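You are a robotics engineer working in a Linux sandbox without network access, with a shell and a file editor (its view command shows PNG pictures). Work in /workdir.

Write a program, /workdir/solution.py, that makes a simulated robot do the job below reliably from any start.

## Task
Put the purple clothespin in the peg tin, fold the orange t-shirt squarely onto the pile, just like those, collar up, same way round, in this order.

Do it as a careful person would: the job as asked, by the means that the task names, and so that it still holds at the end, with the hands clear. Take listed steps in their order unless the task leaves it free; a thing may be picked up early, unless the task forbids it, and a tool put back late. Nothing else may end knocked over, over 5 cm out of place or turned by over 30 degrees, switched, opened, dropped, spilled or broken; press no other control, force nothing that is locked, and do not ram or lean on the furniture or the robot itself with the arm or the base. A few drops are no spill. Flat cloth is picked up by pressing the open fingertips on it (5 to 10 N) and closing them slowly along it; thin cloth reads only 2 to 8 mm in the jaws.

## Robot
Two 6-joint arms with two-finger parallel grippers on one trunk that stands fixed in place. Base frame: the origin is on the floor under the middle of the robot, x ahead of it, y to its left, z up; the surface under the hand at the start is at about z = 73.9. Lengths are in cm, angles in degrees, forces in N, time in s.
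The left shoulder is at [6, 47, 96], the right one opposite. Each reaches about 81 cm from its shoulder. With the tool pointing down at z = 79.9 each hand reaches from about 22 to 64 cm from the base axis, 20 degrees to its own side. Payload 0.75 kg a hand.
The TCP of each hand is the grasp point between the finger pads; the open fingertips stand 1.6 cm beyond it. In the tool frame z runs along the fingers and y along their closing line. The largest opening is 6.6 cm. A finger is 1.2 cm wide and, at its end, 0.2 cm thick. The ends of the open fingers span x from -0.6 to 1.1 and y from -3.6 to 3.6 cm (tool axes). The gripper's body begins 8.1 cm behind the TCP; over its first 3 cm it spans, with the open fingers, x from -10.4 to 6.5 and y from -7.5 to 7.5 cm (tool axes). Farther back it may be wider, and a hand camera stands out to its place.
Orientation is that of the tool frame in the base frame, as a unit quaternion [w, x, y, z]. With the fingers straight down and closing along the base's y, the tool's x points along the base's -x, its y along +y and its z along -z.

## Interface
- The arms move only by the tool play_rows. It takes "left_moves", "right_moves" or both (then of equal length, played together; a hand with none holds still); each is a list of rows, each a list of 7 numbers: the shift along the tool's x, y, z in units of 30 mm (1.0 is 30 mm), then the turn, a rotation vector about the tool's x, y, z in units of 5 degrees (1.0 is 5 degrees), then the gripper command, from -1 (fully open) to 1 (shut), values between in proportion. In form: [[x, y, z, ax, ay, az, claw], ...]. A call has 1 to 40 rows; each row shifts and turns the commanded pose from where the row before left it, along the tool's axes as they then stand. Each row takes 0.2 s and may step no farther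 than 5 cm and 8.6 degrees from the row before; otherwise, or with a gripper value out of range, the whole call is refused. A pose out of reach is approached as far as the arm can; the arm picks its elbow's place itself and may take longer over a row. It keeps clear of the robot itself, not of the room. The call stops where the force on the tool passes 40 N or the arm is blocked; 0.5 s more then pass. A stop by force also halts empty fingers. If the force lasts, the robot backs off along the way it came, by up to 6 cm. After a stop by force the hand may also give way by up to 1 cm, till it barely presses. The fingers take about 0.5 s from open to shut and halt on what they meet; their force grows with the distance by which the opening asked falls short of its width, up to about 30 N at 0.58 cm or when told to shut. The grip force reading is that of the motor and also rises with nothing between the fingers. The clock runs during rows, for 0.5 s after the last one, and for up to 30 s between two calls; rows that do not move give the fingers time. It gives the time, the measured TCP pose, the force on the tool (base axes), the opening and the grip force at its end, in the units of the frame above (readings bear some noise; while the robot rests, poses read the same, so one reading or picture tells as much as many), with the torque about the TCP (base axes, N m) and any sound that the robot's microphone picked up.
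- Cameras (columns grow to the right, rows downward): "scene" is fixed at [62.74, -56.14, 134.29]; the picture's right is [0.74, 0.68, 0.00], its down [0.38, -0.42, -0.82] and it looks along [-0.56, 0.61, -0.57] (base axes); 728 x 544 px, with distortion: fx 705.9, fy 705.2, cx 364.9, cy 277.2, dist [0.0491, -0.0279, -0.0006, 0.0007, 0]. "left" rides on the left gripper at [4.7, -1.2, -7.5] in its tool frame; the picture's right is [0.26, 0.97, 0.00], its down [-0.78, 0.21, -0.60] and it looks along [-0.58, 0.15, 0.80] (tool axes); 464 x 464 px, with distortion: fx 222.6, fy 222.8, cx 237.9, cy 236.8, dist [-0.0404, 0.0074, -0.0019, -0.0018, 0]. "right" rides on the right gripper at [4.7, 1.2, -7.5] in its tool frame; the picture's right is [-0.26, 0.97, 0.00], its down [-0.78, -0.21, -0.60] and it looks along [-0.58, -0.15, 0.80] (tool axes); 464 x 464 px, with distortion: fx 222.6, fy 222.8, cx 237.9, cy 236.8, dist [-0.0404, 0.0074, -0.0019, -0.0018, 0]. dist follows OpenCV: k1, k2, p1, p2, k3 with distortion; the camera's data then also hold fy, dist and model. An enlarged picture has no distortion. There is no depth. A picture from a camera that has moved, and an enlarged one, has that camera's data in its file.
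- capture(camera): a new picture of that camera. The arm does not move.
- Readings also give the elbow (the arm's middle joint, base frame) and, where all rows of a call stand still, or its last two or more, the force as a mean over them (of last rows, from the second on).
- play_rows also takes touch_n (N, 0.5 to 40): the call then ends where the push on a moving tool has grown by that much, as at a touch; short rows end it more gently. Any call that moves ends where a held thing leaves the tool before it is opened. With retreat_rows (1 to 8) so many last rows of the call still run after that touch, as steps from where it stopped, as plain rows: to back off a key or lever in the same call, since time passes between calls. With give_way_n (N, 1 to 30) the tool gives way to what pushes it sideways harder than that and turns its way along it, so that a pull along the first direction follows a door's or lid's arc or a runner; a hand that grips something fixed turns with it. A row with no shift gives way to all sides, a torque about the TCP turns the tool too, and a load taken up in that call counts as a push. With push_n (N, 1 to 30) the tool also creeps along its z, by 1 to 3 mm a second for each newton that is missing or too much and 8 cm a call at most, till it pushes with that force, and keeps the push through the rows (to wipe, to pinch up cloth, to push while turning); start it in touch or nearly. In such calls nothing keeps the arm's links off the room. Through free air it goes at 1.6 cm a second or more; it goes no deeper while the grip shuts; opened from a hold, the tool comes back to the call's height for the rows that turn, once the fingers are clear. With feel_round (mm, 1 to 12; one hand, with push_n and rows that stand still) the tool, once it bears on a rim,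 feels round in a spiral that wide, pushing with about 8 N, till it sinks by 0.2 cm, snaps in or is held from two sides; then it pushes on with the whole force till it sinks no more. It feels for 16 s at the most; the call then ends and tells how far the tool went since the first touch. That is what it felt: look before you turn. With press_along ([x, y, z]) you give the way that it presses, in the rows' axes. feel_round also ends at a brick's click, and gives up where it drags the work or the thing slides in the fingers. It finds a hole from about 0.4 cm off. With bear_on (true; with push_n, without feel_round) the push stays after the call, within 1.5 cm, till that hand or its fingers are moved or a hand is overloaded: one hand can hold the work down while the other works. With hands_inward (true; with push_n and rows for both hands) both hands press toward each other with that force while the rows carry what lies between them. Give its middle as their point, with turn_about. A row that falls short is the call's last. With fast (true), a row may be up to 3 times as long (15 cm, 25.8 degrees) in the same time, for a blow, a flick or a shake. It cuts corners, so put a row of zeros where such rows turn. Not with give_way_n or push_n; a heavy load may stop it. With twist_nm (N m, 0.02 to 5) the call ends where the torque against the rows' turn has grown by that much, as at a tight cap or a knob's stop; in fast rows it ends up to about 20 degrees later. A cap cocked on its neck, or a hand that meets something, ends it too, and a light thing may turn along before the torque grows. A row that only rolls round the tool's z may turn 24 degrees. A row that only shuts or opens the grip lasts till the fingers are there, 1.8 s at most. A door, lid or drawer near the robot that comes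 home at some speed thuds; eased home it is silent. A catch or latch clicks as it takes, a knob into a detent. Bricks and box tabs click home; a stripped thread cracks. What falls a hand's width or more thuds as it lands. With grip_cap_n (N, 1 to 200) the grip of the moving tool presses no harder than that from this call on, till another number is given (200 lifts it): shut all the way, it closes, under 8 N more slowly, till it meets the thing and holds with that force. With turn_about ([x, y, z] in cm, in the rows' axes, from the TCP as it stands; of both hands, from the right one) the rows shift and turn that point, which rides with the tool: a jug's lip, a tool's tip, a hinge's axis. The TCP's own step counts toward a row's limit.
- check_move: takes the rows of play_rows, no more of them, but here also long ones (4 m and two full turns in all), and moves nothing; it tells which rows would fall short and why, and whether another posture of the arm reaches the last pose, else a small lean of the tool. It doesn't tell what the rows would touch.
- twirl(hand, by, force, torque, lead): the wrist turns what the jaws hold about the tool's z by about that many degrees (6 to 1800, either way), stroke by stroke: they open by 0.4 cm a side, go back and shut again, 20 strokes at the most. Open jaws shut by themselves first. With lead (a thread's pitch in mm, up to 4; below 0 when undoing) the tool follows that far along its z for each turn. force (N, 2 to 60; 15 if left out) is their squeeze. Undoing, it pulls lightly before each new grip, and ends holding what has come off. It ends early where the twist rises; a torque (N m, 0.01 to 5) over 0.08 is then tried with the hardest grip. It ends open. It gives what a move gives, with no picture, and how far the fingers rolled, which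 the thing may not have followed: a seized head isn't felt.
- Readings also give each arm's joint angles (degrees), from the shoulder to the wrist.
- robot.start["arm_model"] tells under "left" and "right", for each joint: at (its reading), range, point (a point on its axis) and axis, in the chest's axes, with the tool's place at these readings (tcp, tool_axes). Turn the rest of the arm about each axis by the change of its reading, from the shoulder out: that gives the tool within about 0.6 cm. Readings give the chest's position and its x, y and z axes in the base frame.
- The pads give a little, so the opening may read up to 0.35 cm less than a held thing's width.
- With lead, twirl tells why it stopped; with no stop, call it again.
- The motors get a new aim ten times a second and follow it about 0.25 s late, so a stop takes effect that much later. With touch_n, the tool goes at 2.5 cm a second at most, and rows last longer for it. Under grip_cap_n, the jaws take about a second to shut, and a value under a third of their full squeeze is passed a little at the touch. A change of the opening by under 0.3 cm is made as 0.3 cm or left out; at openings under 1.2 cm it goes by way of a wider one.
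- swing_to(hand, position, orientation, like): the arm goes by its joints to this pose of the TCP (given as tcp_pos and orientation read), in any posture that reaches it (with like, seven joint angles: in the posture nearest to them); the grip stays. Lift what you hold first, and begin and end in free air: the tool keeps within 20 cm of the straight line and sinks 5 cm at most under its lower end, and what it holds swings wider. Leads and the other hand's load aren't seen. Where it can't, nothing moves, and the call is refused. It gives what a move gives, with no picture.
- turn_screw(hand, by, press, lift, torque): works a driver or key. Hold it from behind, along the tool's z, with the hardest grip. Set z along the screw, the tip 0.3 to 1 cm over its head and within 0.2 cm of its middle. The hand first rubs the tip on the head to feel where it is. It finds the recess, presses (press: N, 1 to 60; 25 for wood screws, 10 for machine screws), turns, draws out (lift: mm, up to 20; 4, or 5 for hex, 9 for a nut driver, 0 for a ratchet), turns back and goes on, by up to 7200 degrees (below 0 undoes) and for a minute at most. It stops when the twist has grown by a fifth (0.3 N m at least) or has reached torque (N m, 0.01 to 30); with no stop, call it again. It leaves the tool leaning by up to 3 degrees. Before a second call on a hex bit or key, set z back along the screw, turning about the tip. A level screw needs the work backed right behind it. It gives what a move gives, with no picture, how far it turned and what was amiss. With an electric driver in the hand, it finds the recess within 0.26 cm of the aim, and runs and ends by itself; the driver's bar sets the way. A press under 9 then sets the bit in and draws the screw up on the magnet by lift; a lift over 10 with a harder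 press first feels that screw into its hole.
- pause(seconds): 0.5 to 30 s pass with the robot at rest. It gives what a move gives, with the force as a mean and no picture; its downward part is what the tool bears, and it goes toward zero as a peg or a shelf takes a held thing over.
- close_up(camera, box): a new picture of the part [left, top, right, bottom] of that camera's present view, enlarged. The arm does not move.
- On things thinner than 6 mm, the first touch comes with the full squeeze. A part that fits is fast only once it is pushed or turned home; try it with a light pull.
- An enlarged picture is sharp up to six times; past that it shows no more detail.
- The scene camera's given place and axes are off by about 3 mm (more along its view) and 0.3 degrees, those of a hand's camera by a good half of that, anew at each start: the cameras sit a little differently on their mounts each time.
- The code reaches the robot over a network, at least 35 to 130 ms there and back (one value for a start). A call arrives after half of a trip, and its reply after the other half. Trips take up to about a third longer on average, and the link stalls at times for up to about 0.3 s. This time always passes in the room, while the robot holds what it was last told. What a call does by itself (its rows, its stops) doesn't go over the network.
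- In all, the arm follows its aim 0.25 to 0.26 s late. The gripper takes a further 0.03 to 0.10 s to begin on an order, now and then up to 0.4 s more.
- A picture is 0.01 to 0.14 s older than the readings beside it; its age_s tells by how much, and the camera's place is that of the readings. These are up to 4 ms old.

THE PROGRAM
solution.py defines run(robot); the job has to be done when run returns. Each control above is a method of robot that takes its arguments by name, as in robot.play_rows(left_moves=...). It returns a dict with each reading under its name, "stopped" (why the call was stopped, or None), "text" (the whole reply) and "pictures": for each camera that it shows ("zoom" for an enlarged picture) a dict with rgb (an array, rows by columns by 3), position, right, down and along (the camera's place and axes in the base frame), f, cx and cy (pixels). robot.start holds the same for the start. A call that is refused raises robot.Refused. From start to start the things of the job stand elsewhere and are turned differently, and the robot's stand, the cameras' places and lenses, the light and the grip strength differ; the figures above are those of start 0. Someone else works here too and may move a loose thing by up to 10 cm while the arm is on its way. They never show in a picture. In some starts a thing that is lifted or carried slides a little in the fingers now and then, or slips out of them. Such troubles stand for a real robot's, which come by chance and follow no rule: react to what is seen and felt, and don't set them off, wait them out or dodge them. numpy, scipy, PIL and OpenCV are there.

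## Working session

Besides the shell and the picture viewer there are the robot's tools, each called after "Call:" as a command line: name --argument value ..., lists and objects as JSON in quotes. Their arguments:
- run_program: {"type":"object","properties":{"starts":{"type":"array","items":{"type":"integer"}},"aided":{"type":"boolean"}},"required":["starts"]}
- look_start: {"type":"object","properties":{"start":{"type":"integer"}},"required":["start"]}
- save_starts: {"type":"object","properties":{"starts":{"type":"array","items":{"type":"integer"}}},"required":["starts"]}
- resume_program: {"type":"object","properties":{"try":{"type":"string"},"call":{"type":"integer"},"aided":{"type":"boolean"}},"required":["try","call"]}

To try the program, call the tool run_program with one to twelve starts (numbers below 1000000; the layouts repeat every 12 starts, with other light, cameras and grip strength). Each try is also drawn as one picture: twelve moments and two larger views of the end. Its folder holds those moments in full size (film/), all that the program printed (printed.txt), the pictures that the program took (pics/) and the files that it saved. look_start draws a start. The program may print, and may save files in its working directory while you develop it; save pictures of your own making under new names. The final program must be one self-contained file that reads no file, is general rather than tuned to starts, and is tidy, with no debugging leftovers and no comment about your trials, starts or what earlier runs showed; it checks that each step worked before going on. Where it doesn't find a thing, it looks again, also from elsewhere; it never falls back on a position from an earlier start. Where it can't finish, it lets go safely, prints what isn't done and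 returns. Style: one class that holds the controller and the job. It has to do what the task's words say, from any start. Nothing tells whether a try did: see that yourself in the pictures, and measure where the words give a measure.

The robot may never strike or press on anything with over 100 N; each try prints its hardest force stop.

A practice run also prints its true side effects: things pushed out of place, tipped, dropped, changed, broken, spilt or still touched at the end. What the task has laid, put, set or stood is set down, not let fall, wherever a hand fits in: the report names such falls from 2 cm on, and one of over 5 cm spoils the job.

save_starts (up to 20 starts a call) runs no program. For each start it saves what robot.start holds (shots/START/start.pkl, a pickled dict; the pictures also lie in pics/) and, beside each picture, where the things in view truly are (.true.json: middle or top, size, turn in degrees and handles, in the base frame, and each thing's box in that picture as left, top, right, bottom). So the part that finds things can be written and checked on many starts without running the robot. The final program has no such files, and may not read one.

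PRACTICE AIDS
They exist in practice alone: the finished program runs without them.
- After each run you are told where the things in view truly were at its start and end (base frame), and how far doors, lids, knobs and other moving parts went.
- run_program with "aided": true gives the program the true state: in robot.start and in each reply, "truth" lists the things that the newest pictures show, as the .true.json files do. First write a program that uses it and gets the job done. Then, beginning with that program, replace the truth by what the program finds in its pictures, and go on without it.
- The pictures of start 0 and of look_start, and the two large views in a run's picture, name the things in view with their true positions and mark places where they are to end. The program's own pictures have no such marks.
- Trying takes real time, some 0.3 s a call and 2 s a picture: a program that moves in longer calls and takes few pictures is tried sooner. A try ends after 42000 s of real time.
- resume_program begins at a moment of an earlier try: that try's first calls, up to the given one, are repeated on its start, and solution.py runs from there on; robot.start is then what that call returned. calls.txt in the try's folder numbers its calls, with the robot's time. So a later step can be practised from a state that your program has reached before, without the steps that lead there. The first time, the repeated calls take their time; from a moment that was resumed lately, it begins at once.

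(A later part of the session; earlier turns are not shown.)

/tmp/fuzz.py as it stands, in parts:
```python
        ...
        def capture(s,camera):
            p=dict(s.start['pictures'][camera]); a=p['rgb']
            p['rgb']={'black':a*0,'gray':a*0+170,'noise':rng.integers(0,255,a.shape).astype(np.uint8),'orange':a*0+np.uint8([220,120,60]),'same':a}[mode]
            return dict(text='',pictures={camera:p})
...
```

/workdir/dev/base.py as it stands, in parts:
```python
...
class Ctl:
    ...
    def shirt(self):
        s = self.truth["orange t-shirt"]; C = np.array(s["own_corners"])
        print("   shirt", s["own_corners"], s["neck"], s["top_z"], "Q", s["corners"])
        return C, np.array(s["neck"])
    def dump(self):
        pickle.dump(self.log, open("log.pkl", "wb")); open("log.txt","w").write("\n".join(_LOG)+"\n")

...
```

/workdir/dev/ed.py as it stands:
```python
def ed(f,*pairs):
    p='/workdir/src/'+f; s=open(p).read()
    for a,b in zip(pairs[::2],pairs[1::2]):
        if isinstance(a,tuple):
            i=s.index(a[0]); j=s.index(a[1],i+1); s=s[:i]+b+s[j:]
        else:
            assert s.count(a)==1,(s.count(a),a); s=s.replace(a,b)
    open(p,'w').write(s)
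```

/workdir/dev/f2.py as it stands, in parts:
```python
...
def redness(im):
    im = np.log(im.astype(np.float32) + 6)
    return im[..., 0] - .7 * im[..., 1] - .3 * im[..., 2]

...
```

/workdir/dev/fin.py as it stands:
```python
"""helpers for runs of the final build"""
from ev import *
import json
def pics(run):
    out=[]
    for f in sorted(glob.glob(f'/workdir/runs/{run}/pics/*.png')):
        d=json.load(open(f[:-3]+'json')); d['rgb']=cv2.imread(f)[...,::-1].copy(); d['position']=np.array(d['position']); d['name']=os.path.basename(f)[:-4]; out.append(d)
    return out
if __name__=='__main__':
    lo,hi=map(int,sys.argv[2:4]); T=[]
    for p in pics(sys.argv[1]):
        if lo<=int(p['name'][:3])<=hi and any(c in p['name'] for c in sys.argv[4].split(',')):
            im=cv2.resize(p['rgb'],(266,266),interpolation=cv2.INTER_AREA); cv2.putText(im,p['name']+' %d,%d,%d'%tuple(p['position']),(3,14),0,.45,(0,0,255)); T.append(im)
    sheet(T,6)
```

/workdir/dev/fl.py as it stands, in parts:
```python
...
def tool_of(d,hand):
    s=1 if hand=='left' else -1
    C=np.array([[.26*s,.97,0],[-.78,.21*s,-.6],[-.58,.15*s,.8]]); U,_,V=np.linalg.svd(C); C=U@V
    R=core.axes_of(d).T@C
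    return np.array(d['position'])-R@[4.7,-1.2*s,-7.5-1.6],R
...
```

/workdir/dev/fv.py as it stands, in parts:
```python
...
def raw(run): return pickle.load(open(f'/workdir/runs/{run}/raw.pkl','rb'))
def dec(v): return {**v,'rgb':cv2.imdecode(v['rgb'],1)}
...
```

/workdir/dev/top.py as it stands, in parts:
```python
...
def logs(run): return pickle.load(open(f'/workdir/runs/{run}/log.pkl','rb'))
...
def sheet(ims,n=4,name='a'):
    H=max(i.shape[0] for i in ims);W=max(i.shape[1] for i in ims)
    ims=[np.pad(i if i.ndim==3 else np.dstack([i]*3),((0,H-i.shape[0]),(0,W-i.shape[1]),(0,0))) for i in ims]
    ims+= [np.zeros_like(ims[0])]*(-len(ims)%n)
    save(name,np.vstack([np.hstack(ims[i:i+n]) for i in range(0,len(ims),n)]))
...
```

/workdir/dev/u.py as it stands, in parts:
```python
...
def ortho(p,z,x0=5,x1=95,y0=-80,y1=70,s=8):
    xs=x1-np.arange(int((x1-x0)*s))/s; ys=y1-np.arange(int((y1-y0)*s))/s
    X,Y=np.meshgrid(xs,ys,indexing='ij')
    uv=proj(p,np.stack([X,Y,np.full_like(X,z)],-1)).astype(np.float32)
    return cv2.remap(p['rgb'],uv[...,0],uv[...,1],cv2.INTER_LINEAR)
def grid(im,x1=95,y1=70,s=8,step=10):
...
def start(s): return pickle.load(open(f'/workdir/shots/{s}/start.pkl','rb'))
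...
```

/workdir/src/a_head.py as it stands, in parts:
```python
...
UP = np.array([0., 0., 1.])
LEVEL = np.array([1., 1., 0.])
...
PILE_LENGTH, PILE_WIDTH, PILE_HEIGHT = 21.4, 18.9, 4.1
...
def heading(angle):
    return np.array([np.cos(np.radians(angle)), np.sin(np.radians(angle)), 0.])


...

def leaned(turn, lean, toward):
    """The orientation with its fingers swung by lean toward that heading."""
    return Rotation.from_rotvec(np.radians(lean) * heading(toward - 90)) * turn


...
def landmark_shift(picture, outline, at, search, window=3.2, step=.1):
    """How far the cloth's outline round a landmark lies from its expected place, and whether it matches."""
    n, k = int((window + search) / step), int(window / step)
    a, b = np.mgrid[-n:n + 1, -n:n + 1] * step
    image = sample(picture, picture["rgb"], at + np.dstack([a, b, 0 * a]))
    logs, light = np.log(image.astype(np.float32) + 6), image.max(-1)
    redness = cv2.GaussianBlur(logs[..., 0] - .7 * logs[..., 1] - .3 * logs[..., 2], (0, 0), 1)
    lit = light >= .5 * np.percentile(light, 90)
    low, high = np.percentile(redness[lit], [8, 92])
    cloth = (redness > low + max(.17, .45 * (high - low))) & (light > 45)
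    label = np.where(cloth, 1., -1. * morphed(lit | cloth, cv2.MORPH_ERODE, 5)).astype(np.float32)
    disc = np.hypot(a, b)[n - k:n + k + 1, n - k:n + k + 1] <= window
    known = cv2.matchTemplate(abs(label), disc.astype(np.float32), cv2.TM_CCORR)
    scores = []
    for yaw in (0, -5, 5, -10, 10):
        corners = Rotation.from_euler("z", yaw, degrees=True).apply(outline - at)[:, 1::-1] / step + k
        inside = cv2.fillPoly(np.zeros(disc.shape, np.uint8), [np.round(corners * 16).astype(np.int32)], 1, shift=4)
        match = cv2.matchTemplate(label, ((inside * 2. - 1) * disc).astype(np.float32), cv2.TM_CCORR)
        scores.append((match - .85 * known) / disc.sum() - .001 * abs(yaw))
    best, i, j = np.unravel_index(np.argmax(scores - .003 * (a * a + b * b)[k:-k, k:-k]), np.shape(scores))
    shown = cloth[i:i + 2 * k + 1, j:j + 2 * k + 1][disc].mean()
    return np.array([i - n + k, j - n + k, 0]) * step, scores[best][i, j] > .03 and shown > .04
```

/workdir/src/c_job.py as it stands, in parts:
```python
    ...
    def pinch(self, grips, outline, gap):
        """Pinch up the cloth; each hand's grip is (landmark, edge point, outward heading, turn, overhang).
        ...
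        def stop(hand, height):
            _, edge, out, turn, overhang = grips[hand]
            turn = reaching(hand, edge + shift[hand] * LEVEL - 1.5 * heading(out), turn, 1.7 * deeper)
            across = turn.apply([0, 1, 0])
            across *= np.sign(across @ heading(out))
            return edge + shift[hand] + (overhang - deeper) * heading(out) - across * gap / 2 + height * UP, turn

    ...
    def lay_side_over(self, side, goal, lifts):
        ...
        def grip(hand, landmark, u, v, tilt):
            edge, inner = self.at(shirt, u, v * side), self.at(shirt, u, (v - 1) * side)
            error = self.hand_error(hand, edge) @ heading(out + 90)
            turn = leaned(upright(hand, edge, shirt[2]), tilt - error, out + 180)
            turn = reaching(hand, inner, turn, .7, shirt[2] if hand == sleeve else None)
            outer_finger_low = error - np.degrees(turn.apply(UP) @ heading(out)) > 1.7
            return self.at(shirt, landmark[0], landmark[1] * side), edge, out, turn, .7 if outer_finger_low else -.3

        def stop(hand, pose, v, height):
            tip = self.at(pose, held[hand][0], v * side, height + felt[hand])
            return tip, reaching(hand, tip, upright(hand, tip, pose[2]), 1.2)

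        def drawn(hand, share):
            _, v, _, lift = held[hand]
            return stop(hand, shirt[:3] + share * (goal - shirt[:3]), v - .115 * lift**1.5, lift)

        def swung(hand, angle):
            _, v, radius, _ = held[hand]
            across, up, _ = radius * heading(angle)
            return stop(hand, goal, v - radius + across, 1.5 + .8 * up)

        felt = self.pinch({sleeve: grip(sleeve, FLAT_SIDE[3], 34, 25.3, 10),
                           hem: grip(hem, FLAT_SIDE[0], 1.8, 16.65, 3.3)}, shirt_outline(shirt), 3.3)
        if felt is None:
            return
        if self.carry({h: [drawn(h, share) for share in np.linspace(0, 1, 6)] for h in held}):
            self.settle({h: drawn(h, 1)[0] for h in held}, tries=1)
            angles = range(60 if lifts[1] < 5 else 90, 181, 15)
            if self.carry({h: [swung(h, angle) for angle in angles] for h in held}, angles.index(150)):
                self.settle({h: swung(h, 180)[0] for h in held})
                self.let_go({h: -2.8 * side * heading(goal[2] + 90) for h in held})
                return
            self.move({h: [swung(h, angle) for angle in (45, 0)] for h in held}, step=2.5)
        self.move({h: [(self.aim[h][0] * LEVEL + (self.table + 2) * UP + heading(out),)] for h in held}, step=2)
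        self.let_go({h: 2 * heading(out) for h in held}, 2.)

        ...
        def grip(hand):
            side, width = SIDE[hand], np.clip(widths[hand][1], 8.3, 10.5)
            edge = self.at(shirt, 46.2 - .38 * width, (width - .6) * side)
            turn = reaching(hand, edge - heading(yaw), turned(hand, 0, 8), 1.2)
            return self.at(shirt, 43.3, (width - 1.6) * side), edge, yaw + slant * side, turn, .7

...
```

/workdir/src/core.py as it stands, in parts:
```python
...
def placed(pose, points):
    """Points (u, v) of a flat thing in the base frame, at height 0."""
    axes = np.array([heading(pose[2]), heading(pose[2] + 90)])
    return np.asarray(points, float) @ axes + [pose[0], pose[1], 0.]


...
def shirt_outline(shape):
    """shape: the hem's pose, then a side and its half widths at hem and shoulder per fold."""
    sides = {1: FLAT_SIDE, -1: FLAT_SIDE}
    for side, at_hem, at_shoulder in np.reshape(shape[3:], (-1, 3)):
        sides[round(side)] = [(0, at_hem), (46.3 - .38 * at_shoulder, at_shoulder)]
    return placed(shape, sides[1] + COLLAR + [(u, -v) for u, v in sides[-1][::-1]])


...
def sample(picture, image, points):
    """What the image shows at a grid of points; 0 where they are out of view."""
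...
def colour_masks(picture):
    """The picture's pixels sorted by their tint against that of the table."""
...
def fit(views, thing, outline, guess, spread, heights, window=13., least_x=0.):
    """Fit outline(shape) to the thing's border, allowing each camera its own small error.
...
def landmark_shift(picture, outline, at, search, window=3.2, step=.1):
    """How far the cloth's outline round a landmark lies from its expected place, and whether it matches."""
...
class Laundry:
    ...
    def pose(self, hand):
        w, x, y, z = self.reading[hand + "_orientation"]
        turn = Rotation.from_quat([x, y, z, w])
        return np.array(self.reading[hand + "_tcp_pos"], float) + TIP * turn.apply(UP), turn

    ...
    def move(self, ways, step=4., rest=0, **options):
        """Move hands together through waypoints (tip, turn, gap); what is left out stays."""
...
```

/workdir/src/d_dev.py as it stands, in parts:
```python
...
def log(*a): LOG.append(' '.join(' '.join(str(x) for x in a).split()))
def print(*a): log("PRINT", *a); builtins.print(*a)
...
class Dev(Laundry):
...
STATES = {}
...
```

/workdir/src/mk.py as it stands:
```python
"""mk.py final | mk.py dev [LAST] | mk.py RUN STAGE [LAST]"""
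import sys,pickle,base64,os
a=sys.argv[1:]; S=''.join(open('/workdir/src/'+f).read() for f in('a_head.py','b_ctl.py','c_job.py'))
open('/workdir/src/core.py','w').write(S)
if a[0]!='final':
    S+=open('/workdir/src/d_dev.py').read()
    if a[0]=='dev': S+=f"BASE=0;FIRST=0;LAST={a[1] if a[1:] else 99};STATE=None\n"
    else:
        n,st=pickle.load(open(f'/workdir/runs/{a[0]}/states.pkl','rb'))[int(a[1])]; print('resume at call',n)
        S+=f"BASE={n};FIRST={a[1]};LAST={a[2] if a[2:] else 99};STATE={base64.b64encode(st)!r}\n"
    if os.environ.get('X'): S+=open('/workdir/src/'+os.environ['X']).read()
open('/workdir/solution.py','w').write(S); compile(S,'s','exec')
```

```bash
cd /workdir && python3 - <<'E'
import glob,re,collections
C=collections.Counter(); ex=collections.defaultdict(list)
for f in sorted(glob.glob('runs/*/log.txt')):
    for l in open(f):
        for g,fo in re.findall(r'g=([-0-9.]+)/([0-9]+)',l):
            if float(g)<.13 and int(fo)>=3:
                C[float(g)]+=1; ex[float(g)].append((f.split('/')[1],' '.join(l.split()[:2]),fo))
for g in sorted(C): print(g,C[g],sorted(set(e[0]+':'+e[1].split()[1]+'/'+e[2] for e in ex[g]))[:7])
E
grep -h "held thing left" runs/*/log.txt | cut -c1-300; ls runs/064_start36005/film
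```

```text
0.0 139 ['025_start0:pick_peg<put_peg_away/23', '025_start0:pick_peg<put_peg_away/24', '025_start0:rise<pick_peg/23', '025_start0:rise<pick_peg/24', '025_start2:pinch<lay_side_over/16', '025_start2:pinch<lay_side_over/17', '025_start2:pinch<lay_side_over/19']
0.06 1 ['043_start1209:pinch<lay_side_over/33']
0.09 4 ['043_start1209:pinch<lay_side_over/32', '055_start812342:carry<lay_side_over/33', '055_start812342:settle<lay_side_over/33']
0.1 13 ['025_start1:carry<lay_collar_over/33', '025_start1:settle<lay_collar_over/33', '043_start1208:carry<lay_side_over/33', '043_start1208:lay_side_over<fold_side/33', '043_start1208:pinch<lay_side_over/33', '043_start1208:settle<lay_side_over/33', '047_start725009:carry<lay_collar_over/33']
0.11 7 ['051_start371005:carry<lay_side_over/23', '051_start371005:lay_side_over<fold_side/23', '051_start371005:pinch<lay_side_over/23', '051_start371005:settle<lay_side_over/23', '056_start655373:carry<lay_collar_over/32']
0.12 4 ['045_start2404:lay_side_over<fold_side/28', '045_start2404:settle<lay_side_over/28', '055_start812342:pinch<lay_side_over/33']
9 close t=9.1 w=36 stopped in row 2 (right hand): the held thing left the tool; the commanded pose is now the measured one
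130 up t=165.6 w=1157 stopped in row 4 (right hand): the held thing left the tool; the commanded pose is now the measured one
41 close t=42.7 w=193 stopped in row 3 (left hand): the held thing left the tool; the commanded pose is now the measured one
18 close t=19.3 w=100 stopped in row 3 (left hand): the held thing left the tool; the commanded pose is now the measured one
12 lift t=13.8 w=71 stopped in row 3 (left hand): the held thing left the tool; the commanded pose is now the measured one
111 lay_side_over<fold_side t=110.5 stopped in row 16 (left hand): the held thing left the tool; the commanded pose is now the measured one | l [ 26.6 -20.8 81.8] d=[ 0.6 -0. -0. ] l=36 F=[ 1 -3 0] g=0.0/22 | r [ 57.9 -28.5 86.4] d=[0.1 0.2 0. ] l=14 F=[0 0 0] g=0.18/29
98 pinch<lay_side_over t=102.7 stopped in row 4 (left hand): the held thing left the tool; the commanded pose is now the measured one | l [27. -6.5 75.4] d=[-0.2 0.5 -2. ] l=7 F=[-2 3 0] g=0.0/24 | r [ 58.9 -13.9 75.7] d=[-0.1 -0.2 -1.7] l=17 F=[ 3 0 -1] g=0.18/30
83 pinch<lay_side_over t=79.8 stopped in row 4 (left hand): the held thing left the tool; the commanded pose is now the measured one | l [28.2 -6.2 76.5] d=[-0. 0.3 -1. ] l=7 F=[-1 3 0] g=0.0/23 | r [ 60.5 -14.2 76.4] d=[-0.2 -0.2 -1.6] l=17 F=[2 2 0] g=0.24/33
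99 pinch<lay_side_over t=108.2 stopped in row 4 (left hand): the held thing left the tool; the commanded pose is now the measured one | l [27.3 -7.7 77.3] d=[ 0.1 -0.5 -0.2] l=5 F=[0 1 0] g=0.0/25 | r [ 58.9 -14.1 75.1] d=[-0.5 -0.3 -2.3] l=16 F=[0 0 0] g=0.18/33
101 pinch<lay_side_over t=104.7 stopped in row 4 (left hand): the held thing left the tool; the commanded pose is now the measured one | l [26.5 -6.7 76.4] d=[ 0.1 -0.1 -0.4] l=6 F=[ 1 -5 0] g=0.0/23 | r [ 57.3 -15.8 75.1] d=[-0.7 -0.4 -2.1] l=16 F=[-2 -1 0] g=0.21/33
00_0s.png
01_6s.png
02_23s.png
03_40s.png
04_60s.png
05_72s.png
06_84s.png
07_96s.png
08_112s.png
09_128s.png
10_142s.png
11_150s.png
```

View /workdir/runs/064_start36005/film/08_112s.png

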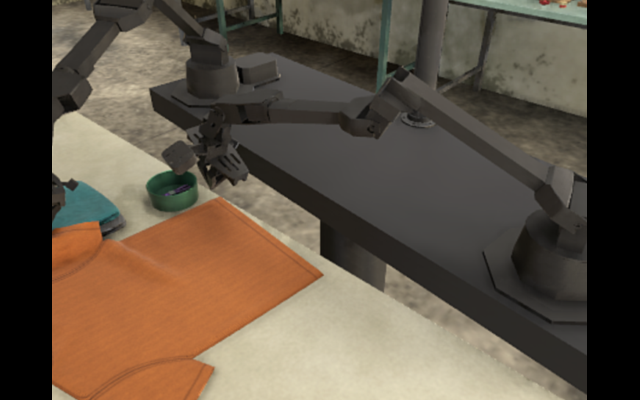

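```bash
cd /workdir && grep -n "g=0.06/\|g=0.09/" -A3 -B1 runs/043_start1209/log.txt | grep -v TRUE | cut -c1-260 | head -20; grep -l "111 lay_side_over<fold_side t=110.5" runs/*/log.txt; for f in $(grep -l "pinch<lay_side_over.*held thing left" runs/*/log.txt); do echo $f; grep -v "^TRUE" $f | grep -B1 "held thing left" | cut -c1-320; done
```

```text
191-LM [ 0. -0.1]
192:121 pinch<lay_side_over t=139.2 | l [56.4 16.3 73.8] d=[-0.1 -0.4 0.3] l=18 F=[-5 2 7] g=0.15/33 | r [23.5 8.1 73.6] d=[0.9 0.3 0.4] l=5 F=[2 3 8] g=0.09/32
194:122 pinch<lay_side_over t=140.8 | l [55.8 16.6 74.3] d=[-0.7 0.2 -1.8] l=16 F=[ 0 0 -1] g=0.15/33 | r [23.7 7.8 74.8] d=[ 0.2 -0.3 -1.3] l=6 F=[ 0 1 -1] g=0.06/33
196-123 pinch<lay_side_over t=142.3 | r [23.9 6.8 77.8] d=[0.4 0.3 1.1] l=5 F=[ 0 -1 2] g=6.03/0
runs/026_start0/log.txt
runs/043_start1204/log.txt
97 pinch<lay_side_over t=100.8 | l [27.1 -7. 75. ] d=[ 0.5 -0.1 0.5] l=5 F=[-1 6 6] g=0.2/30 | r [ 59. -13.8 75. ] d=[0.2 0.8 0.3] l=19 F=[-5 -3 6] g=0.18/30
98 pinch<lay_side_over t=102.7 stopped in row 4 (left hand): the held thing left the tool; the commanded pose is now the measured one | l [27. -6.5 75.4] d=[-0.2 0.5 -2. ] l=7 F=[-2 3 0] g=0.0/24 | r [ 58.9 -13.9 75.7] d=[-0.1 -0.2 -1.7] l=17 F=[ 3 0 -1] g=0.18/30
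runs/047_start39610/log.txt
82 pinch<lay_side_over t=77.9 | l [28.2 -6.5 75.1] d=[ 0.4 -0.2 0.5] l=6 F=[2 0 8] g=0.14/33 | r [ 60.7 -14. 75.6] d=[0. 0.7 0.6] l=18 F=[-4 -3 7] g=0.24/32
83 pinch<lay_side_over t=79.8 stopped in row 4 (left hand): the held thing left the tool; the commanded pose is now the measured one | l [28.2 -6.2 76.5] d=[-0. 0.3 -1. ] l=7 F=[-1 3 0] g=0.0/23 | r [ 60.5 -14.2 76.4] d=[-0.2 -0.2 -1.6] l=17 F=[2 2 0] g=0.24/33
runs/051_start61204/log.txt
98 pinch<lay_side_over t=106.5 | l [27.2 -7.2 75.1] d=[ 0.2 -0.8 0.7] l=5 F=[0 2 7] g=0.15/34 | r [ 59.4 -13.8 75. ] d=[-0.1 0.8 0.3] l=18 F=[-4 -2 7] g=0.18/33
99 pinch<lay_side_over t=108.2 stopped in row 4 (left hand): the held thing left the tool; the commanded pose is now the measured one | l [27.3 -7.7 77.3] d=[ 0.1 -0.5 -0.2] l=5 F=[0 1 0] g=0.0/25 | r [ 58.9 -14.1 75.1] d=[-0.5 -0.3 -2.3] l=16 F=[0 0 0] g=0.18/33
runs/051_start940015/log.txt
100 pinch<lay_side_over t=102.9 | l [26.5 -6.5 74.4] d=[ 0.3 -0.4 0.6] l=6 F=[0 1 6] g=0.18/33 | r [ 58. -15.3 74.7] d=[0.2 0.2 0.5] l=19 F=[-4 -3 8] g=0.21/33
101 pinch<lay_side_over t=104.7 stopped in row 4 (left hand): the held thing left the tool; the commanded pose is now the measured one | l [26.5 -6.7 76.4] d=[ 0.1 -0.1 -0.4] l=6 F=[ 1 -5 0] g=0.0/23 | r [ 57.3 -15.8 75.1] d=[-0.7 -0.4 -2.1] l=16 F=[-2 -1 0] g=0.21/33
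```

```bash
cd /workdir/dev && cat fl.py u.py ev.py top.py | head -120
```

```text
"""fl.py RUNNO: tip place and lean at each low picture of final-build runs"""
from fin import *
def tool_of(d,hand):
    s=1 if hand=='left' else -1
    C=np.array([[.26*s,.97,0],[-.78,.21*s,-.6],[-.58,.15*s,.8]]); U,_,V=np.linalg.svd(C); C=U@V
    R=core.axes_of(d).T@C
    return np.array(d['position'])-R@[4.7,-1.2*s,-7.5-1.6],R
if __name__=='__main__':
  for r in ([a for a in sys.argv[1:] if 'start' in a] or runs(sys.argv[1])):
    print(r)
    for f in sorted(glob.glob(f'/workdir/runs/{r}/pics/*t.json')):
        hand=f.split('_')[-1][:-5]; tip,R=tool_of(json.load(open(f)),hand)
        if tip[2]<77 and tip[0]>54: print('  ',os.path.basename(f)[:5],tip,'lean %.0f'%np.degrees(np.arccos(-R[2,2])),'dist %.1f'%np.linalg.norm((tip-core.SHOULDER[hand])[:2]),'body %.1f'%(R@[-10.4,0,-9.7])[2],'spare %.1f'%core.spare_reach(hand,tip,core.Rotation.from_matrix(R)))
import cv2,numpy as np,json,pickle
def K(p): return np.array([[p['f'],0,p['cx']],[0,p.get('fy',p['f']),p['cy']],[0,0,1.]])
def Rm(p): return np.array([p['right'],p['down'],p['along']],float)
def dist(p): return np.array(p.get('dist',[0]*5),float)
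def proj(p,X):
    X=np.asarray(X,float); sh=X.shape[:-1]
    c=(X.reshape(-1,3)-np.array(p['position']))@Rm(p).T
    z=np.maximum(c[:,2],1e-3); x=c[:,0]/z;y=c[:,1]/z
    k1,k2,p1,p2,k3=dist(p); r=np.minimum(x*x+y*y,3)
    s=1+k1*r+k2*r*r+k3*r**3
    u=x*s+2*p1*x*y+p2*(r+2*x*x); v=y*s+p1*(r+2*y*y)+2*p2*x*y
    o=np.stack([p['f']*u+p['cx'],p.get('fy',p['f'])*v+p['cy']],-1)
    o[(c[:,2]<1e-3)|(r>=3)]=-1e4
    return o.reshape(*sh,2)
def rays(p,uv):
    n=cv2.undistortPoints(np.asarray(uv,float).reshape(-1,1,2),K(p),dist(p)).reshape(-1,2)
    return np.c_[n,np.ones(len(n))]@Rm(p)
def back(p,uv,z):
    d=rays(p,uv);o=np.array(p['position'])
    return o+d*((z-o[2])/d[:,2])[:,None]
def ortho(p,z,x0=5,x1=95,y0=-80,y1=70,s=8):
    xs=x1-np.arange(int((x1-x0)*s))/s; ys=y1-np.arange(int((y1-y0)*s))/s
    X,Y=np.meshgrid(xs,ys,indexing='ij')
    uv=proj(p,np.stack([X,Y,np.full_like(X,z)],-1)).astype(np.float32)
    return cv2.remap(p['rgb'],uv[...,0],uv[...,1],cv2.INTER_LINEAR)
def grid(im,x1=95,y1=70,s=8,step=10):
    im=im.copy()
    for x in range(-20,130,step):
        r=int(round((x1-x)*s)); 
        if 0<=r<im.shape[0]:
            im[r,::4]=(255,255,0); cv2.putText(im,str(x),(2,r-2),0,.4,(255,255,0))
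    for y in range(-100,100,step):
        c=int(round((y1-y)*s))
        if 0<=c<im.shape[1]:
            im[::4,c]=(255,255,0); cv2.putText(im,str(y),(c+2,10),0,.4,(255,255,0))
    return im
def load(path):
    p=json.load(open(path[:-4]+'.json')); p['rgb']=cv2.imread(path)[...,::-1].copy(); return p
def save(n,im): cv2.imwrite('/workdir/pics/'+n+'.png',np.ascontiguousarray(im[...,::-1]) if im.ndim==3 else im)
def start(s): return pickle.load(open(f'/workdir/shots/{s}/start.pkl','rb'))
def truth(s,c='scene'): return json.load(open(f'/workdir/shots/{s}/pics/000_{c}.true.json'))['things']
"""ev.py RUNNO : final views + truth in the pile's frame"""
import sys; sys.path[:0]=['/workdir/dev','/workdir/src']
from fv import *
import glob,os,re
np.set_printoptions(suppress=True,precision=1,linewidth=200)
def runs(no): return sorted((os.path.basename(d) for n in no.split(',') for d in glob.glob(f'/workdir/runs/{n}_*')),key=lambda r:(r[:3],int(r.split('start')[1])))
def tr(v,name):
    c=[t for t in v.get('truth',[]) if t['name'].startswith(name) and 'centre' in t]
    return max(c,key=lambda t:t['centre'][2]) if c else None
def loc(P,pile):
    th=pile['yaw']+90; d=np.array(P,float)-pile['centre']
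    return np.stack([d@core.heading(th),d@core.heading(th+90),np.array(P)[...,2]-pile['foot_top_z'][1]],-1)
def aligned(v,pose,z,px=400,half=17):
    a,b=np.mgrid[half:-half:px*1j,half:-half:px*1j]
    X=core.placed(pose,np.dstack([a,b]))+[0,0,z]
    return core.sample(v,v['rgb'],X)
if __name__=='__main__':
    T=[]
    for r in runs(sys.argv[1]):
        W=raw(r); R=[v for k,v in W if isinstance(k,int)]; F=[f for k,f in W if k=='fit']
        s=[tr(v,'orange') for v in R if tr(v,'orange')]; p=[tr(v,'folded') for v in R if tr(v,'folded')]
        if s and p:
            s=s[-1];p=p[-1]; Q=loc(s['corners'],p); Q=Q[np.argsort(np.arctan2(Q[:,1],Q[:,0]))]
            print(r[4:],'mid',loc(s['centre'],p),'neck',loc(s['neck'],p)[:2],'top',round(s['top_z']-p['foot_top_z'][1],1),'Q',*Q[:,:2])
        im=aligned(dec(F[-1]['views'][-1]),F[-1]['guess'],np.mean(F[-1]['args'][1])); cv2.putText(im,r,(3,14),0,.5,(0,0,255)); T.append(im)
    sheet(T,4)
import sys; sys.path.insert(0,'/workdir/dev')
from u import *
import glob,os
def logs(run): return pickle.load(open(f'/workdir/runs/{run}/log.pkl','rb'))
def tops(run,which=None,s=6,box=(15,78,-32,32)):
    L=logs(run); out=[]; st=int(run.split('start')[1])
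    z=[t for t in truth(st%12) if 'orange' in t['name']][0]['own_corners'][0][2]+.4
    S=[(i+1,r['pictures']['scene']) for i,(tag,r,c) in enumerate(L) if tag=='snap scene']
    for k,(i,p) in enumerate(S):
        if which is None or k in which:
            im=grid(ortho(p,z,*box,s=s),box[1],box[3],s); cv2.putText(im,f'{run} {i}',(100,im.shape[0]-5),0,.5,(0,255,255)); out.append(im)
    return out
def sheet(ims,n=4,name='a'):
    H=max(i.shape[0] for i in ims);W=max(i.shape[1] for i in ims)
    ims=[np.pad(i if i.ndim==3 else np.dstack([i]*3),((0,H-i.shape[0]),(0,W-i.shape[1]),(0,0))) for i in ims]
    ims+= [np.zeros_like(ims[0])]*(-len(ims)%n)
    save(name,np.vstack([np.hstack(ims[i:i+n]) for i in range(0,len(ims),n)]))
if __name__=='__main__':
    w=eval(sys.argv[1]); sheet(sum([tops(r,w) for r in sys.argv[2:]],[]))
```

```bash
cd /workdir/dev && cat > x60.py <<'E'
from fin import *
P={p['name']:p for p in pics('064_start36005')}
T=[]
for n in ['099_left','107_left','111_left','124_scene','135_scene','134_right','137_right','138_left']:
    p=P[n]
    if 'scene' in n or n=='134_right': im=grid(ortho(p,75.2,18,76,-32,26,s=7),76,26,7)
    else: im=cv2.resize(p['rgb'],(406,406))
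    cv2.putText(im,n,(3,30),0,.5,(0,0,255)); T.append(im)
sheet(T,4)
E
python3 x60.py
```

```text
(no output)
```

View /workdir/pics/a.png

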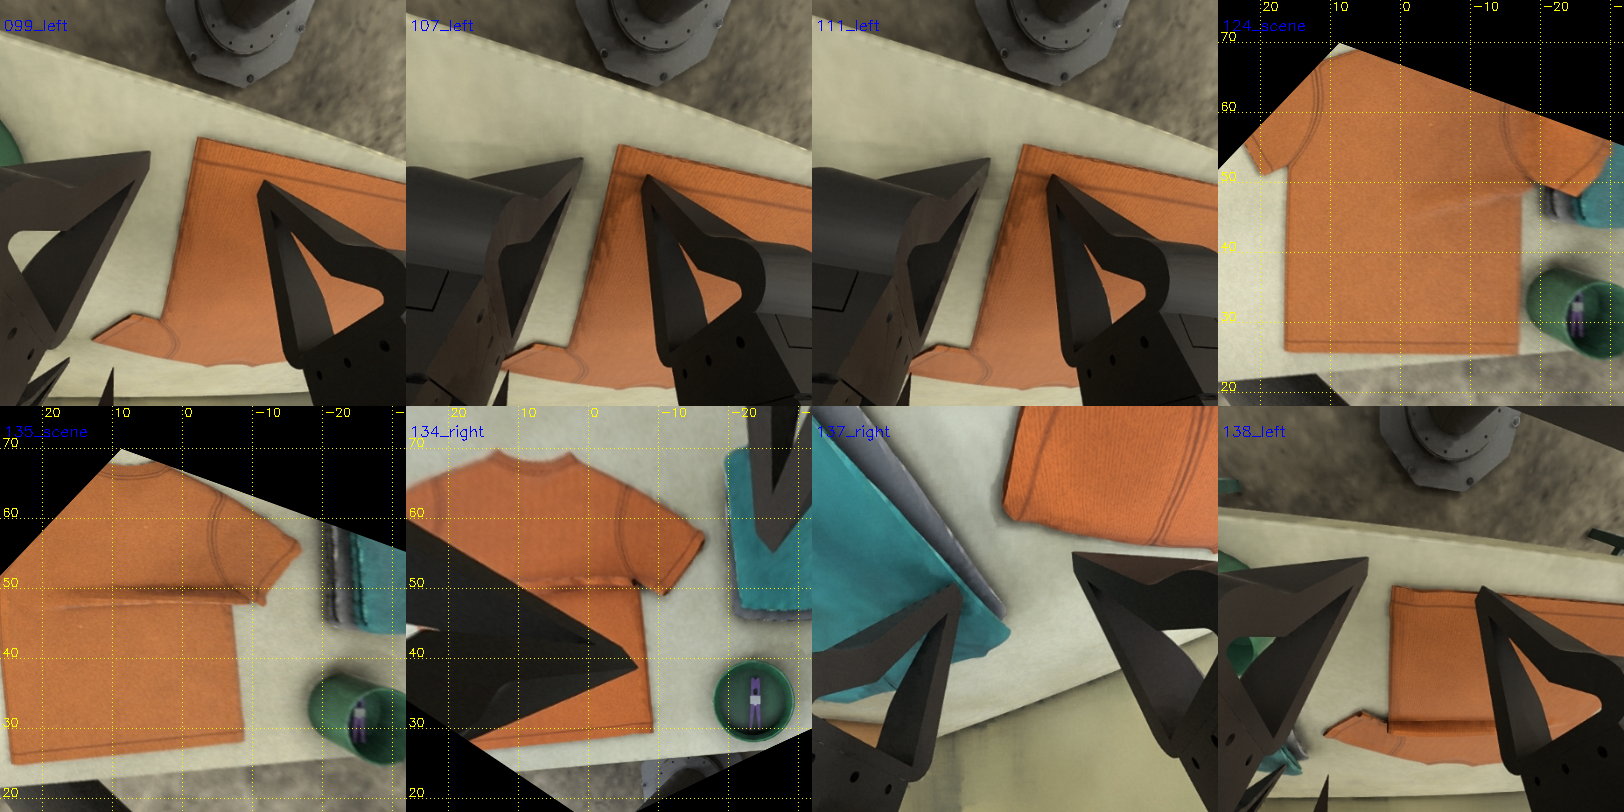

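```bash
cd /workdir/dev && cat > x61.py <<'E'
from fl import *
P={p['name']:p for p in pics('064_start36005')}
def view(n):
    p=dict(P[n]); h=n.split('_')[1]
    p.update(pivot=p['position'],doubt=(.3,.3))
    if h!='scene': p.update(pivot=tool_of(p,h)[0],doubt=(4,.5))
    return {**p,**core.colour_masks(p)}
r=core.fit([view(n) for n in('133_left','134_right','135_scene')],'shirt',core.shirt_outline,[26,9,0],[4,4,8],[75.6]); print(r)
out=core.shirt_outline(r[0]); at=core.placed(r[0],(34.4,-25.5))+[0,0,75.1]; print(at,tool_of(P['137_right'],'right')[0])
p=P['137_right']; print(core.landmark_shift(p,out,at,6))
a,b=np.mgrid[-92:93,-92:93]*.1
im=core.sample(p,p['rgb'],at+np.dstack([a,b,0*a])); logs=np.log(im.astype(np.float32)+6); light=im.max(-1)
red=logs[...,0]-.7*logs[...,1]-.3*logs[...,2]; lit=light>=.5*np.percentile(light,90)
print(np.percentile(red[lit],[2,8,20,30,50,70,80,92])*100)
E
python3 x61.py
```

```text
(array([25.5,  8.8, -2.9]), array([[-5.2, -0.9, -3.9],
       [-0.9, -0.6, -1.8],
       [-0.4, -0.5,  0.6]]), np.float64(0.9157303370786517), np.float64(0.017482517482517484))
[ 58.6 -18.4  75.1] [ 58.  -16.3  79.9]
(array([-3.2, -3.9,  0. ]), np.False_)
[-83.  -78.8 -68.3  -7.6   1.8   3.    4.   73.6]
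```

```bash
cd /workdir/dev && cat > x62.py <<'E'
from ev import *
from multiprocessing import Pool
def one(r):
    try: W=raw(r)
    except Exception: return []
    out=[]; n=0
    for k,f in W:
        if isinstance(k,int): n=k
        if k=='lm': out.append((r,n,f))
    return out
if __name__=='__main__':
    R=[os.path.basename(os.path.dirname(f)) for f in sorted(glob.glob('/workdir/runs/0[4-6]*/raw.pkl'))]
    L=sum(map(one,R),[]); pickle.dump(L,open('/tmp/lm.pkl','wb')); print(len(R),len(L))
    S=[]
    for r,n,f in L:
        p=dec(f['p']); N=int((3.2+f['args'][0])/.1); a,b=np.mgrid[-N:N+1,-N:N+1]*.1
        im=core.sample(p,p['rgb'],f['at']+np.dstack([a,b,0*a])); logs=np.log(im.astype(np.float32)+6); light=im.max(-1)
        red=cv2.GaussianBlur(logs[...,0]-.7*logs[...,1]-.3*logs[...,2],(0,0),1); lit=light>=.5*np.percentile(light,90)
        S.append(np.percentile(red[lit],[8,92]))
    S=np.array(S); print(np.histogram(S[:,0],np.arange(-1,.9,.05))[0]); print(np.histogram(S[:,1],np.arange(-.2,1.4,.05))[0])
    for (r,n,f),s in zip(L,S):
        if s[0]<-.2 or not f['res'][1]: print(r,n,f['at'],(s*100).round(),f['res'])
E
python3 x62.py
```

```text
96 1443
[  0   0   0   0   0   0   0   0   0   1   0   0   0   1   1   0   2   0  22 116 289 536 250 189  33   3   0   0   0   0   0   0   0   0   0   0   0]
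[  0   0   0   0   0   6   1   2   2   0   0   0   0   1  43 106 241 300 333 203 135  51  14   5   0   0   0   0   0   0   0]
043_start1200 116 [55.2 17.7 74.5] [ 8. 69.] [-0.5  0.   0. ]
043_start1201 118 [56.2 17.3 75.1] [14. 69.] [-0.3  0.   0. ]
043_start1202 90 [24.4 -7.3 74.2] [19. 78.] [-0.5  0.   0. ]
043_start1202 139 [63.1  8.5 74. ] [19. 82.] [-0.1  0.   0. ]
043_start1203 96 [26.4 -6.7 72.8] [ 9. 70.] [0. 0. 0.]
043_start1203 116 [57.1 17.7 73.2] [ 7. 69.] [-0.5  0.   0. ]
043_start1203 117 [24.3  7.4 73.1] [-0. 58.] [-0.1  0.   0. ]
043_start1203 141 [62.3 -6.7 72.9] [ 0. 59.] [-0.1  0.   0. ]
043_start1204 96 [25.1 -7.8 74.9] [19. 73.] [-0.1  0.   0. ]
043_start1204 125 [56.  17.9 75.2] [20. 73.] [-0.5  0.   0. ]
043_start1205 148 [61.6 -5.  73.5] [ 4. 71.] [1.5 0.  0. ]
043_start1206 96 [26.  -7.1 74.5] [10. 74.] [0.3 0.  0. ]
043_start1207 97 [24.6 -7.2 74.8] [14. 69.] [0.2 0.  0. ]
043_start1208 95 [ 64.1 -10.4  74.3] [11. 60.] [-0.5  0.   0. ]
043_start1208 103 [ 62.5 -10.9  75.1] [11. 56.] [-0.6  0.   0. ]
043_start1208 107 [ 61.9 -10.9  75.1] [11. 67.] [1.5 0.  0. ]
043_start1208 135 [26.3  7.7 74.2] [11. 73.] [-0.2  0.   0. ]
043_start1208 150 [62.9  7.3 74.2] [13. 67.] [1.6 0.  0. ]
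043_start1209 98 [25.8 -7.7 73.4] [13. 74.] [0. 0. 0.]
043_start1209 129 [21.8  9.  73.6] [ 5. 60.] [-0.1  0.   0. ]
043_start1211 102 [25.5 -7.7 73.9] [11. 73.] [-0.1  0.   0. ]
043_start1211 123 [58.  17.5 74.1] [11. 72.] [0.2 0.  0. ]
043_start1211 170 [50.9 -3.2 75.6] [13. 73.] [-0.5  0.   0. ]
045_start2400 97 [27.2 -5.7 73.3] [ 5. 65.] [0. 0. 0.]
045_start2400 119 [55.3 17.8 73.6] [ 4. 64.] [-0.6  0.   0. ]
045_start2400 136 [61.9 -6.5 73.2] [ 3. 65.] [0.4 0.  0. ]
045_start2401 121 [21.6  6.7 73.8] [10. 75.] [0.1 0.  0. ]
045_start2401 144 [65.1 -5.9 74.4] [15. 76.] [0.2 0.  0. ]
045_start2402 90 [22.6 -6.2 75. ] [ 2. 59.] [1.3 0.  0. ]
045_start2402 97 [23.9 -6.2 74.8] [ 2. 60.] [0. 0. 0.]
045_start2402 119 [24.6  7.6 75.1] [14. 83.] [0.1 0.  0. ]
045_start2402 142 [63.2  8.9 74.8] [ 4. 63.] [0. 0. 0.]
045_start2403 114 [25.7  9.2 75. ] [10. 80.] [-0.1  0.   0. ]
045_start2404 96 [25.3 -7.2 73.5] [17. 83.] [-0.1  0.   0. ]
045_start2404 205 [ 38.5 -43.8  77.8] [-27.  74.] [0.2 1.  0. ]
045_start2405 115 [22.5  9.  73.8] [ 8. 76.] [0.6 0.  0. ]
045_start2405 120 [56.3 18.8 73.6] [22. 85.] [0.1 0.  0. ]
045_start2405 145 [62.7 -6.1 73.6] [ 9. 78.] [0.1 0.  0. ]
045_start2406 92 [25.7 -7.5 74.5] [14. 77.] [0.2 0.  0. ]
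045_start2406 107 [56.1 17.  75.2] [13. 76.] [-0.4  0.   0. ]
045_start2406 115 [22.3  6.3 75.3] [13. 75.] [-0.1  0.   0. ]
045_start2406 125 [22.3  6.1 75.3] [13. 76.] [0. 0. 0.]
045_start2407 97 [25.1 -7.3 74.8] [-1. 58.] [0.2 0.  0. ]
045_start2407 116 [58.9 16.4 75.1] [-2. 58.] [0. 0. 0.]
045_start2407 117 [24.3  8.  75.3] [ 5. 82.] [-0.3  0.   0. ]
045_start2408 94 [ 62.4 -11.9  73.5] [12. 66.] [-0.2  0.   0. ]
045_start2409 111 [56.4 17.6 73.8] [ 2. 63.] [-0.2  0.   0. ]
045_start2409 117 [56.2 17.6 73.8] [ 3. 63.] [-0.4  0.   0. ]
045_start2409 133 [64.9 -7.8 73.8] [ 6. 67.] [0.3 0.  0. ]
045_start2410 98 [ 58.9 -16.6  74.4] [ 8. 69.] [0.2 0.  0. ]
045_start2410 103 [25.7 -8.2 74.1] [ 7. 77.] [-0.1  0.   0. ]
045_start2410 115 [25.4 -8.7 74.1] [ 8. 78.] [-0.2  0.   0. ]
045_start2410 138 [24.7  8.1 74.3] [ 8. 72.] [-0.3  0.   0. ]
045_start2410 159 [64.6 -6.7 75.1] [ 8. 74.] [0. 0. 0.]
045_start2411 102 [25.7 -7.9 73.4] [ 8. 66.] [-0.1  0.   0. ]
045_start2411 123 [58.8 16.6 73.6] [ 7. 64.] [-0.2  0.   0. ]
045_start2411 263 [45.2 -5.1 76.6] [ 7. 67.] [-0.7  0.   0. ]
047_start39610 115 [ 59.5 -13.8  75.2] [15. 18.] (array([2.3, 3.5, 0. ]), np.False_)
047_start39610 116 [24.6 -7.2 75.2] [16. 21.] (array([ 2.4, -3.5,  0. ]), np.False_)
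047_start39610 123 [ 59.5 -13.8  75.2] [15. 18.] (array([2. , 3.5, 0. ]), np.False_)
047_start39610 124 [24.6 -7.2 75.2] [16. 21.] (array([ 2.3, -3.5,  0. ]), np.False_)
047_start593007 192 [ 47.4 -38.6  78.3] [-33.  60.] (array([-1.9,  2.2,  0. ]), np.True_)
047_start593007 197 [ 46.  -38.9  78.6] [-51.  61.] (array([-0.4,  1.5,  0. ]), np.True_)
051_start360000 89 [ 61.5 -11.6  74.3] [ 8. 73.] (array([-3.5, -2.1,  0. ]), np.False_)
051_start360000 97 [ 61.7 -11.7  74.3] [ 8. 73.] (array([-3.5, -2.1,  0. ]), np.False_)
051_start360000 105 [ 61.8 -11.7  74.3] [ 8. 74.] (array([-3.5, -1.8,  0. ]), np.False_)
055_start654320 98 [68.5 -3.3 80.6] [8. 9.] (array([-1.,  1.,  0.]), np.False_)
055_start654320 103 [67.5 -2.3 81.2] [ 8. 10.] (array([-0.4,  1. ,  0. ]), np.False_)
055_start654320 107 [67.1 -1.3 81.8] [ 8. 10.] (array([-0.4,  1. ,  0. ]), np.False_)
055_start654320 111 [66.7 -0.3 81.8] [0. 9.] (array([-4.9, -0.5,  0. ]), np.False_)
055_start654320 116 [61.8 -0.8 81.1] [ 8. 10.] (array([ 1.5, -1.5,  0. ]), np.False_)
055_start654320 119 [63.3 -2.3 82.2] [ 8. 10.] (array([-1.5,  1.5,  0. ]), np.False_)
055_start654320 130 [61.8 -0.8 76.3] [ 7. 14.] (array([ 1.5, -1.5,  0. ]), np.False_)
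```

```bash
cd /workdir/dev && cat ../src/x_t.py ../src/x_snap.py && python3 - <<'E'
from ed import ed
ed('a_head.py','low, high = np.percentile(redness[lit], [8, 92])','low, high = np.percentile(redness[lit], [8, 92]).clip(0)    # the pile and the tin count as table')
ed('c_job.py','''            self.move({h: [swung(h, angle) for angle in (45, 0)] for h in held}, step=2.5)
        self.move({h: [(self.aim[h][0] * LEVEL + (self.table + 2) * UP + heading(out),)] for h in held}, step=2)
''','''            self.move({h: [drawn(h, 1)] for h in held}, step=2.5)
        self.move({h: [spread_again(h)] for h in held}, step=2)
''','''            return stop(hand, shirt[:3] + share * (goal - shirt[:3]), v - .115 * lift**1.5, lift)
''','''            return stop(hand, shirt[:3] + share * (goal - shirt[:3]), v - slack(lift), lift)
''','''        felt = self.pinch({sleeve: grip(sleeve''','''        def spread_again(hand):
            tip = self.aim[hand][0]
            lift = max(tip[2] - self.table, PILE_HEIGHT + 2)
            return tip + (slack(lift) - slack(PILE_HEIGHT + 2)) * heading(out) - (lift - PILE_HEIGHT - 2) * UP,

        felt = self.pinch({sleeve: grip(sleeve''')
ed('a_head.py','''def leaned(turn''','''def slack(lift):
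    """How far an edge of cloth comes inward when it is lifted that high."""
    return .115 * lift**1.5


def leaned(turn''')
E
cat > ../src/x_slip.py <<'E'
import os, zlib
_play = Dev.play
def play(self, paths, **o):
    f = sys._getframe(1); names = []
    while f: names.append(f.f_code.co_name); f = f.f_back
    stage = max(STATES)
    if "rng" not in G: G["rng"] = np.random.default_rng(zlib.crc32(str(self.robot.r.start["left_tcp_pos"] + self.robot.r.start["left_force"]).encode()) + SEED); log("CWD", os.getcwd())
    if stage not in G:
        c = CASES.get(stage); G[stage] = [0, c[G["rng"].integers(len(c))] if c else None]
    if names[:2] == ["move", "carry"] and G[stage][1]:
        G[stage][0] += 1; n, hand, share = G[stage][1]
        if G[stage][0] == n:
            log("INJECT", stage, n, hand, share)
            _play(self, {h: p[:max(1, int(len(p) * share))] for h, p in paths.items()}, **o)
            _play(self, {hand: [(*self.aim[hand], g) for g in (3, 3, 3, 3, 3, 0, 0, 0)]})
            self.robot.capture(camera="scene")
            self.reading = {**self.reading, "stopped": "the held thing left the tool"}
            for h in paths: self.aim[h] = self.pose(h)
            return False
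    return _play(self, paths, **o)
Dev.play = play
G = {}; SEED = 0
CASES = {1: [(1, "left", .4), (1, "left", .75), (1, "left", .95), (1, "right", .6), (2, "left", .45), (2, "right", .45)],
         2: [(1, "right", .5), (1, "right", .9), (1, "left", .7), (2, "right", .3), (2, "right", .6), (2, "left", .4)]}
E
cd ..; X=x_slip.py python3 src/mk.py dev 2
```

```text
LEAN, DEPTH = 47, 3.6
def scoop(self, hand, edge, yaw, depth):
    depth = DEPTH
    inward, gap = heading(yaw - 90 * SIDE[hand]), 6.
    turn = reaching(hand, edge + (depth + 3) * inward + 2 * UP, tool(yaw, LEAN, angle_of(inward)), 1., yaw)
    across = turn.apply([0, 1, 0])
    across *= np.sign(across[2])
    tip = edge - 2 * inward + across * gap / 2
    self.approach({hand: [(tip + 7 * UP, turn, gap), (tip + 1.8 * UP,)]})
    self.settle({hand: tip}, LEVEL)
    self.press([hand], 4)
    self.picture(hand)
    self.move({hand: [(self.aim[hand][0] + (depth + 2.5) * inward,)]}, step=.8, **self.pushing([hand], 3))
    self.picture(hand)
    tip, turn = self.aim[hand]
    self.play({hand: [(tip - .42 * (gap - g) * across, turn, g) for g in (4.5, 3, 1.5, 0, 0)]})
    self.picture(hand)
    return True
Dev.scoop = scoop
def square_up(self):
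    hand, yaw = HAND[-self.free], self.pile[2]
    self.move({hand: [(self.at(self.pile, u, -6 * self.free, PILE_HEIGHT + height), tool(yaw), 2.5)
                      for u in (2.5, 6, -2) for height in (7, .8, .8, 6.5)]}, step=1.6)
    self.see_corners(hand)
Dev.square_up = square_up
def zoom(s, c, name, half=14):
    p = s.robot.r.capture(camera="left")["pictures"]["left"]; l = axes_of(p) @ (c - p["position"])
    x, y, r = p["cx"] + p["f"] * l[0] / l[2], p["cy"] + p["f"] * l[1] / l[2], p["f"] * half / l[2]
    z = s.robot.r.close_up(camera="left", box=[int(np.clip(q, 0, 463)) for q in (x - r, y - .75 * r, x + r, y + .75 * r)])["pictures"]["zoom"]
    cv2.imwrite(f"z{name}.png", z["rgb"][..., ::-1])
def watch(s): s.move({"left": [(np.array([64, 2, s.table + 11]), tool(-108, 45, -85), OPEN)]})
def carry(s, ways, committed=None):
    (h, way), = ways.items(); n = len(way); cuts = [0, 13, n - 6, n - 4, n - 2, n]
    for a, b in zip(cuts, cuts[1:]):
        s.move({h: way[a:b]}, step=2.5)
        if a == 0: watch(s)
        zoom(s, s.tip(h) * LEVEL + [3, 5, s.table + 6], f"{b:02}")
    return True
Dev.carry = carry
def smooth_pile(s):
    zoom(s, s.at(s.pile, 2, 0, 6), "50"); Laundry.smooth_pile(s); zoom(s, s.at(s.pile, 2, 0, 6), "51")
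Dev.smooth_pile = smooth_pile
```

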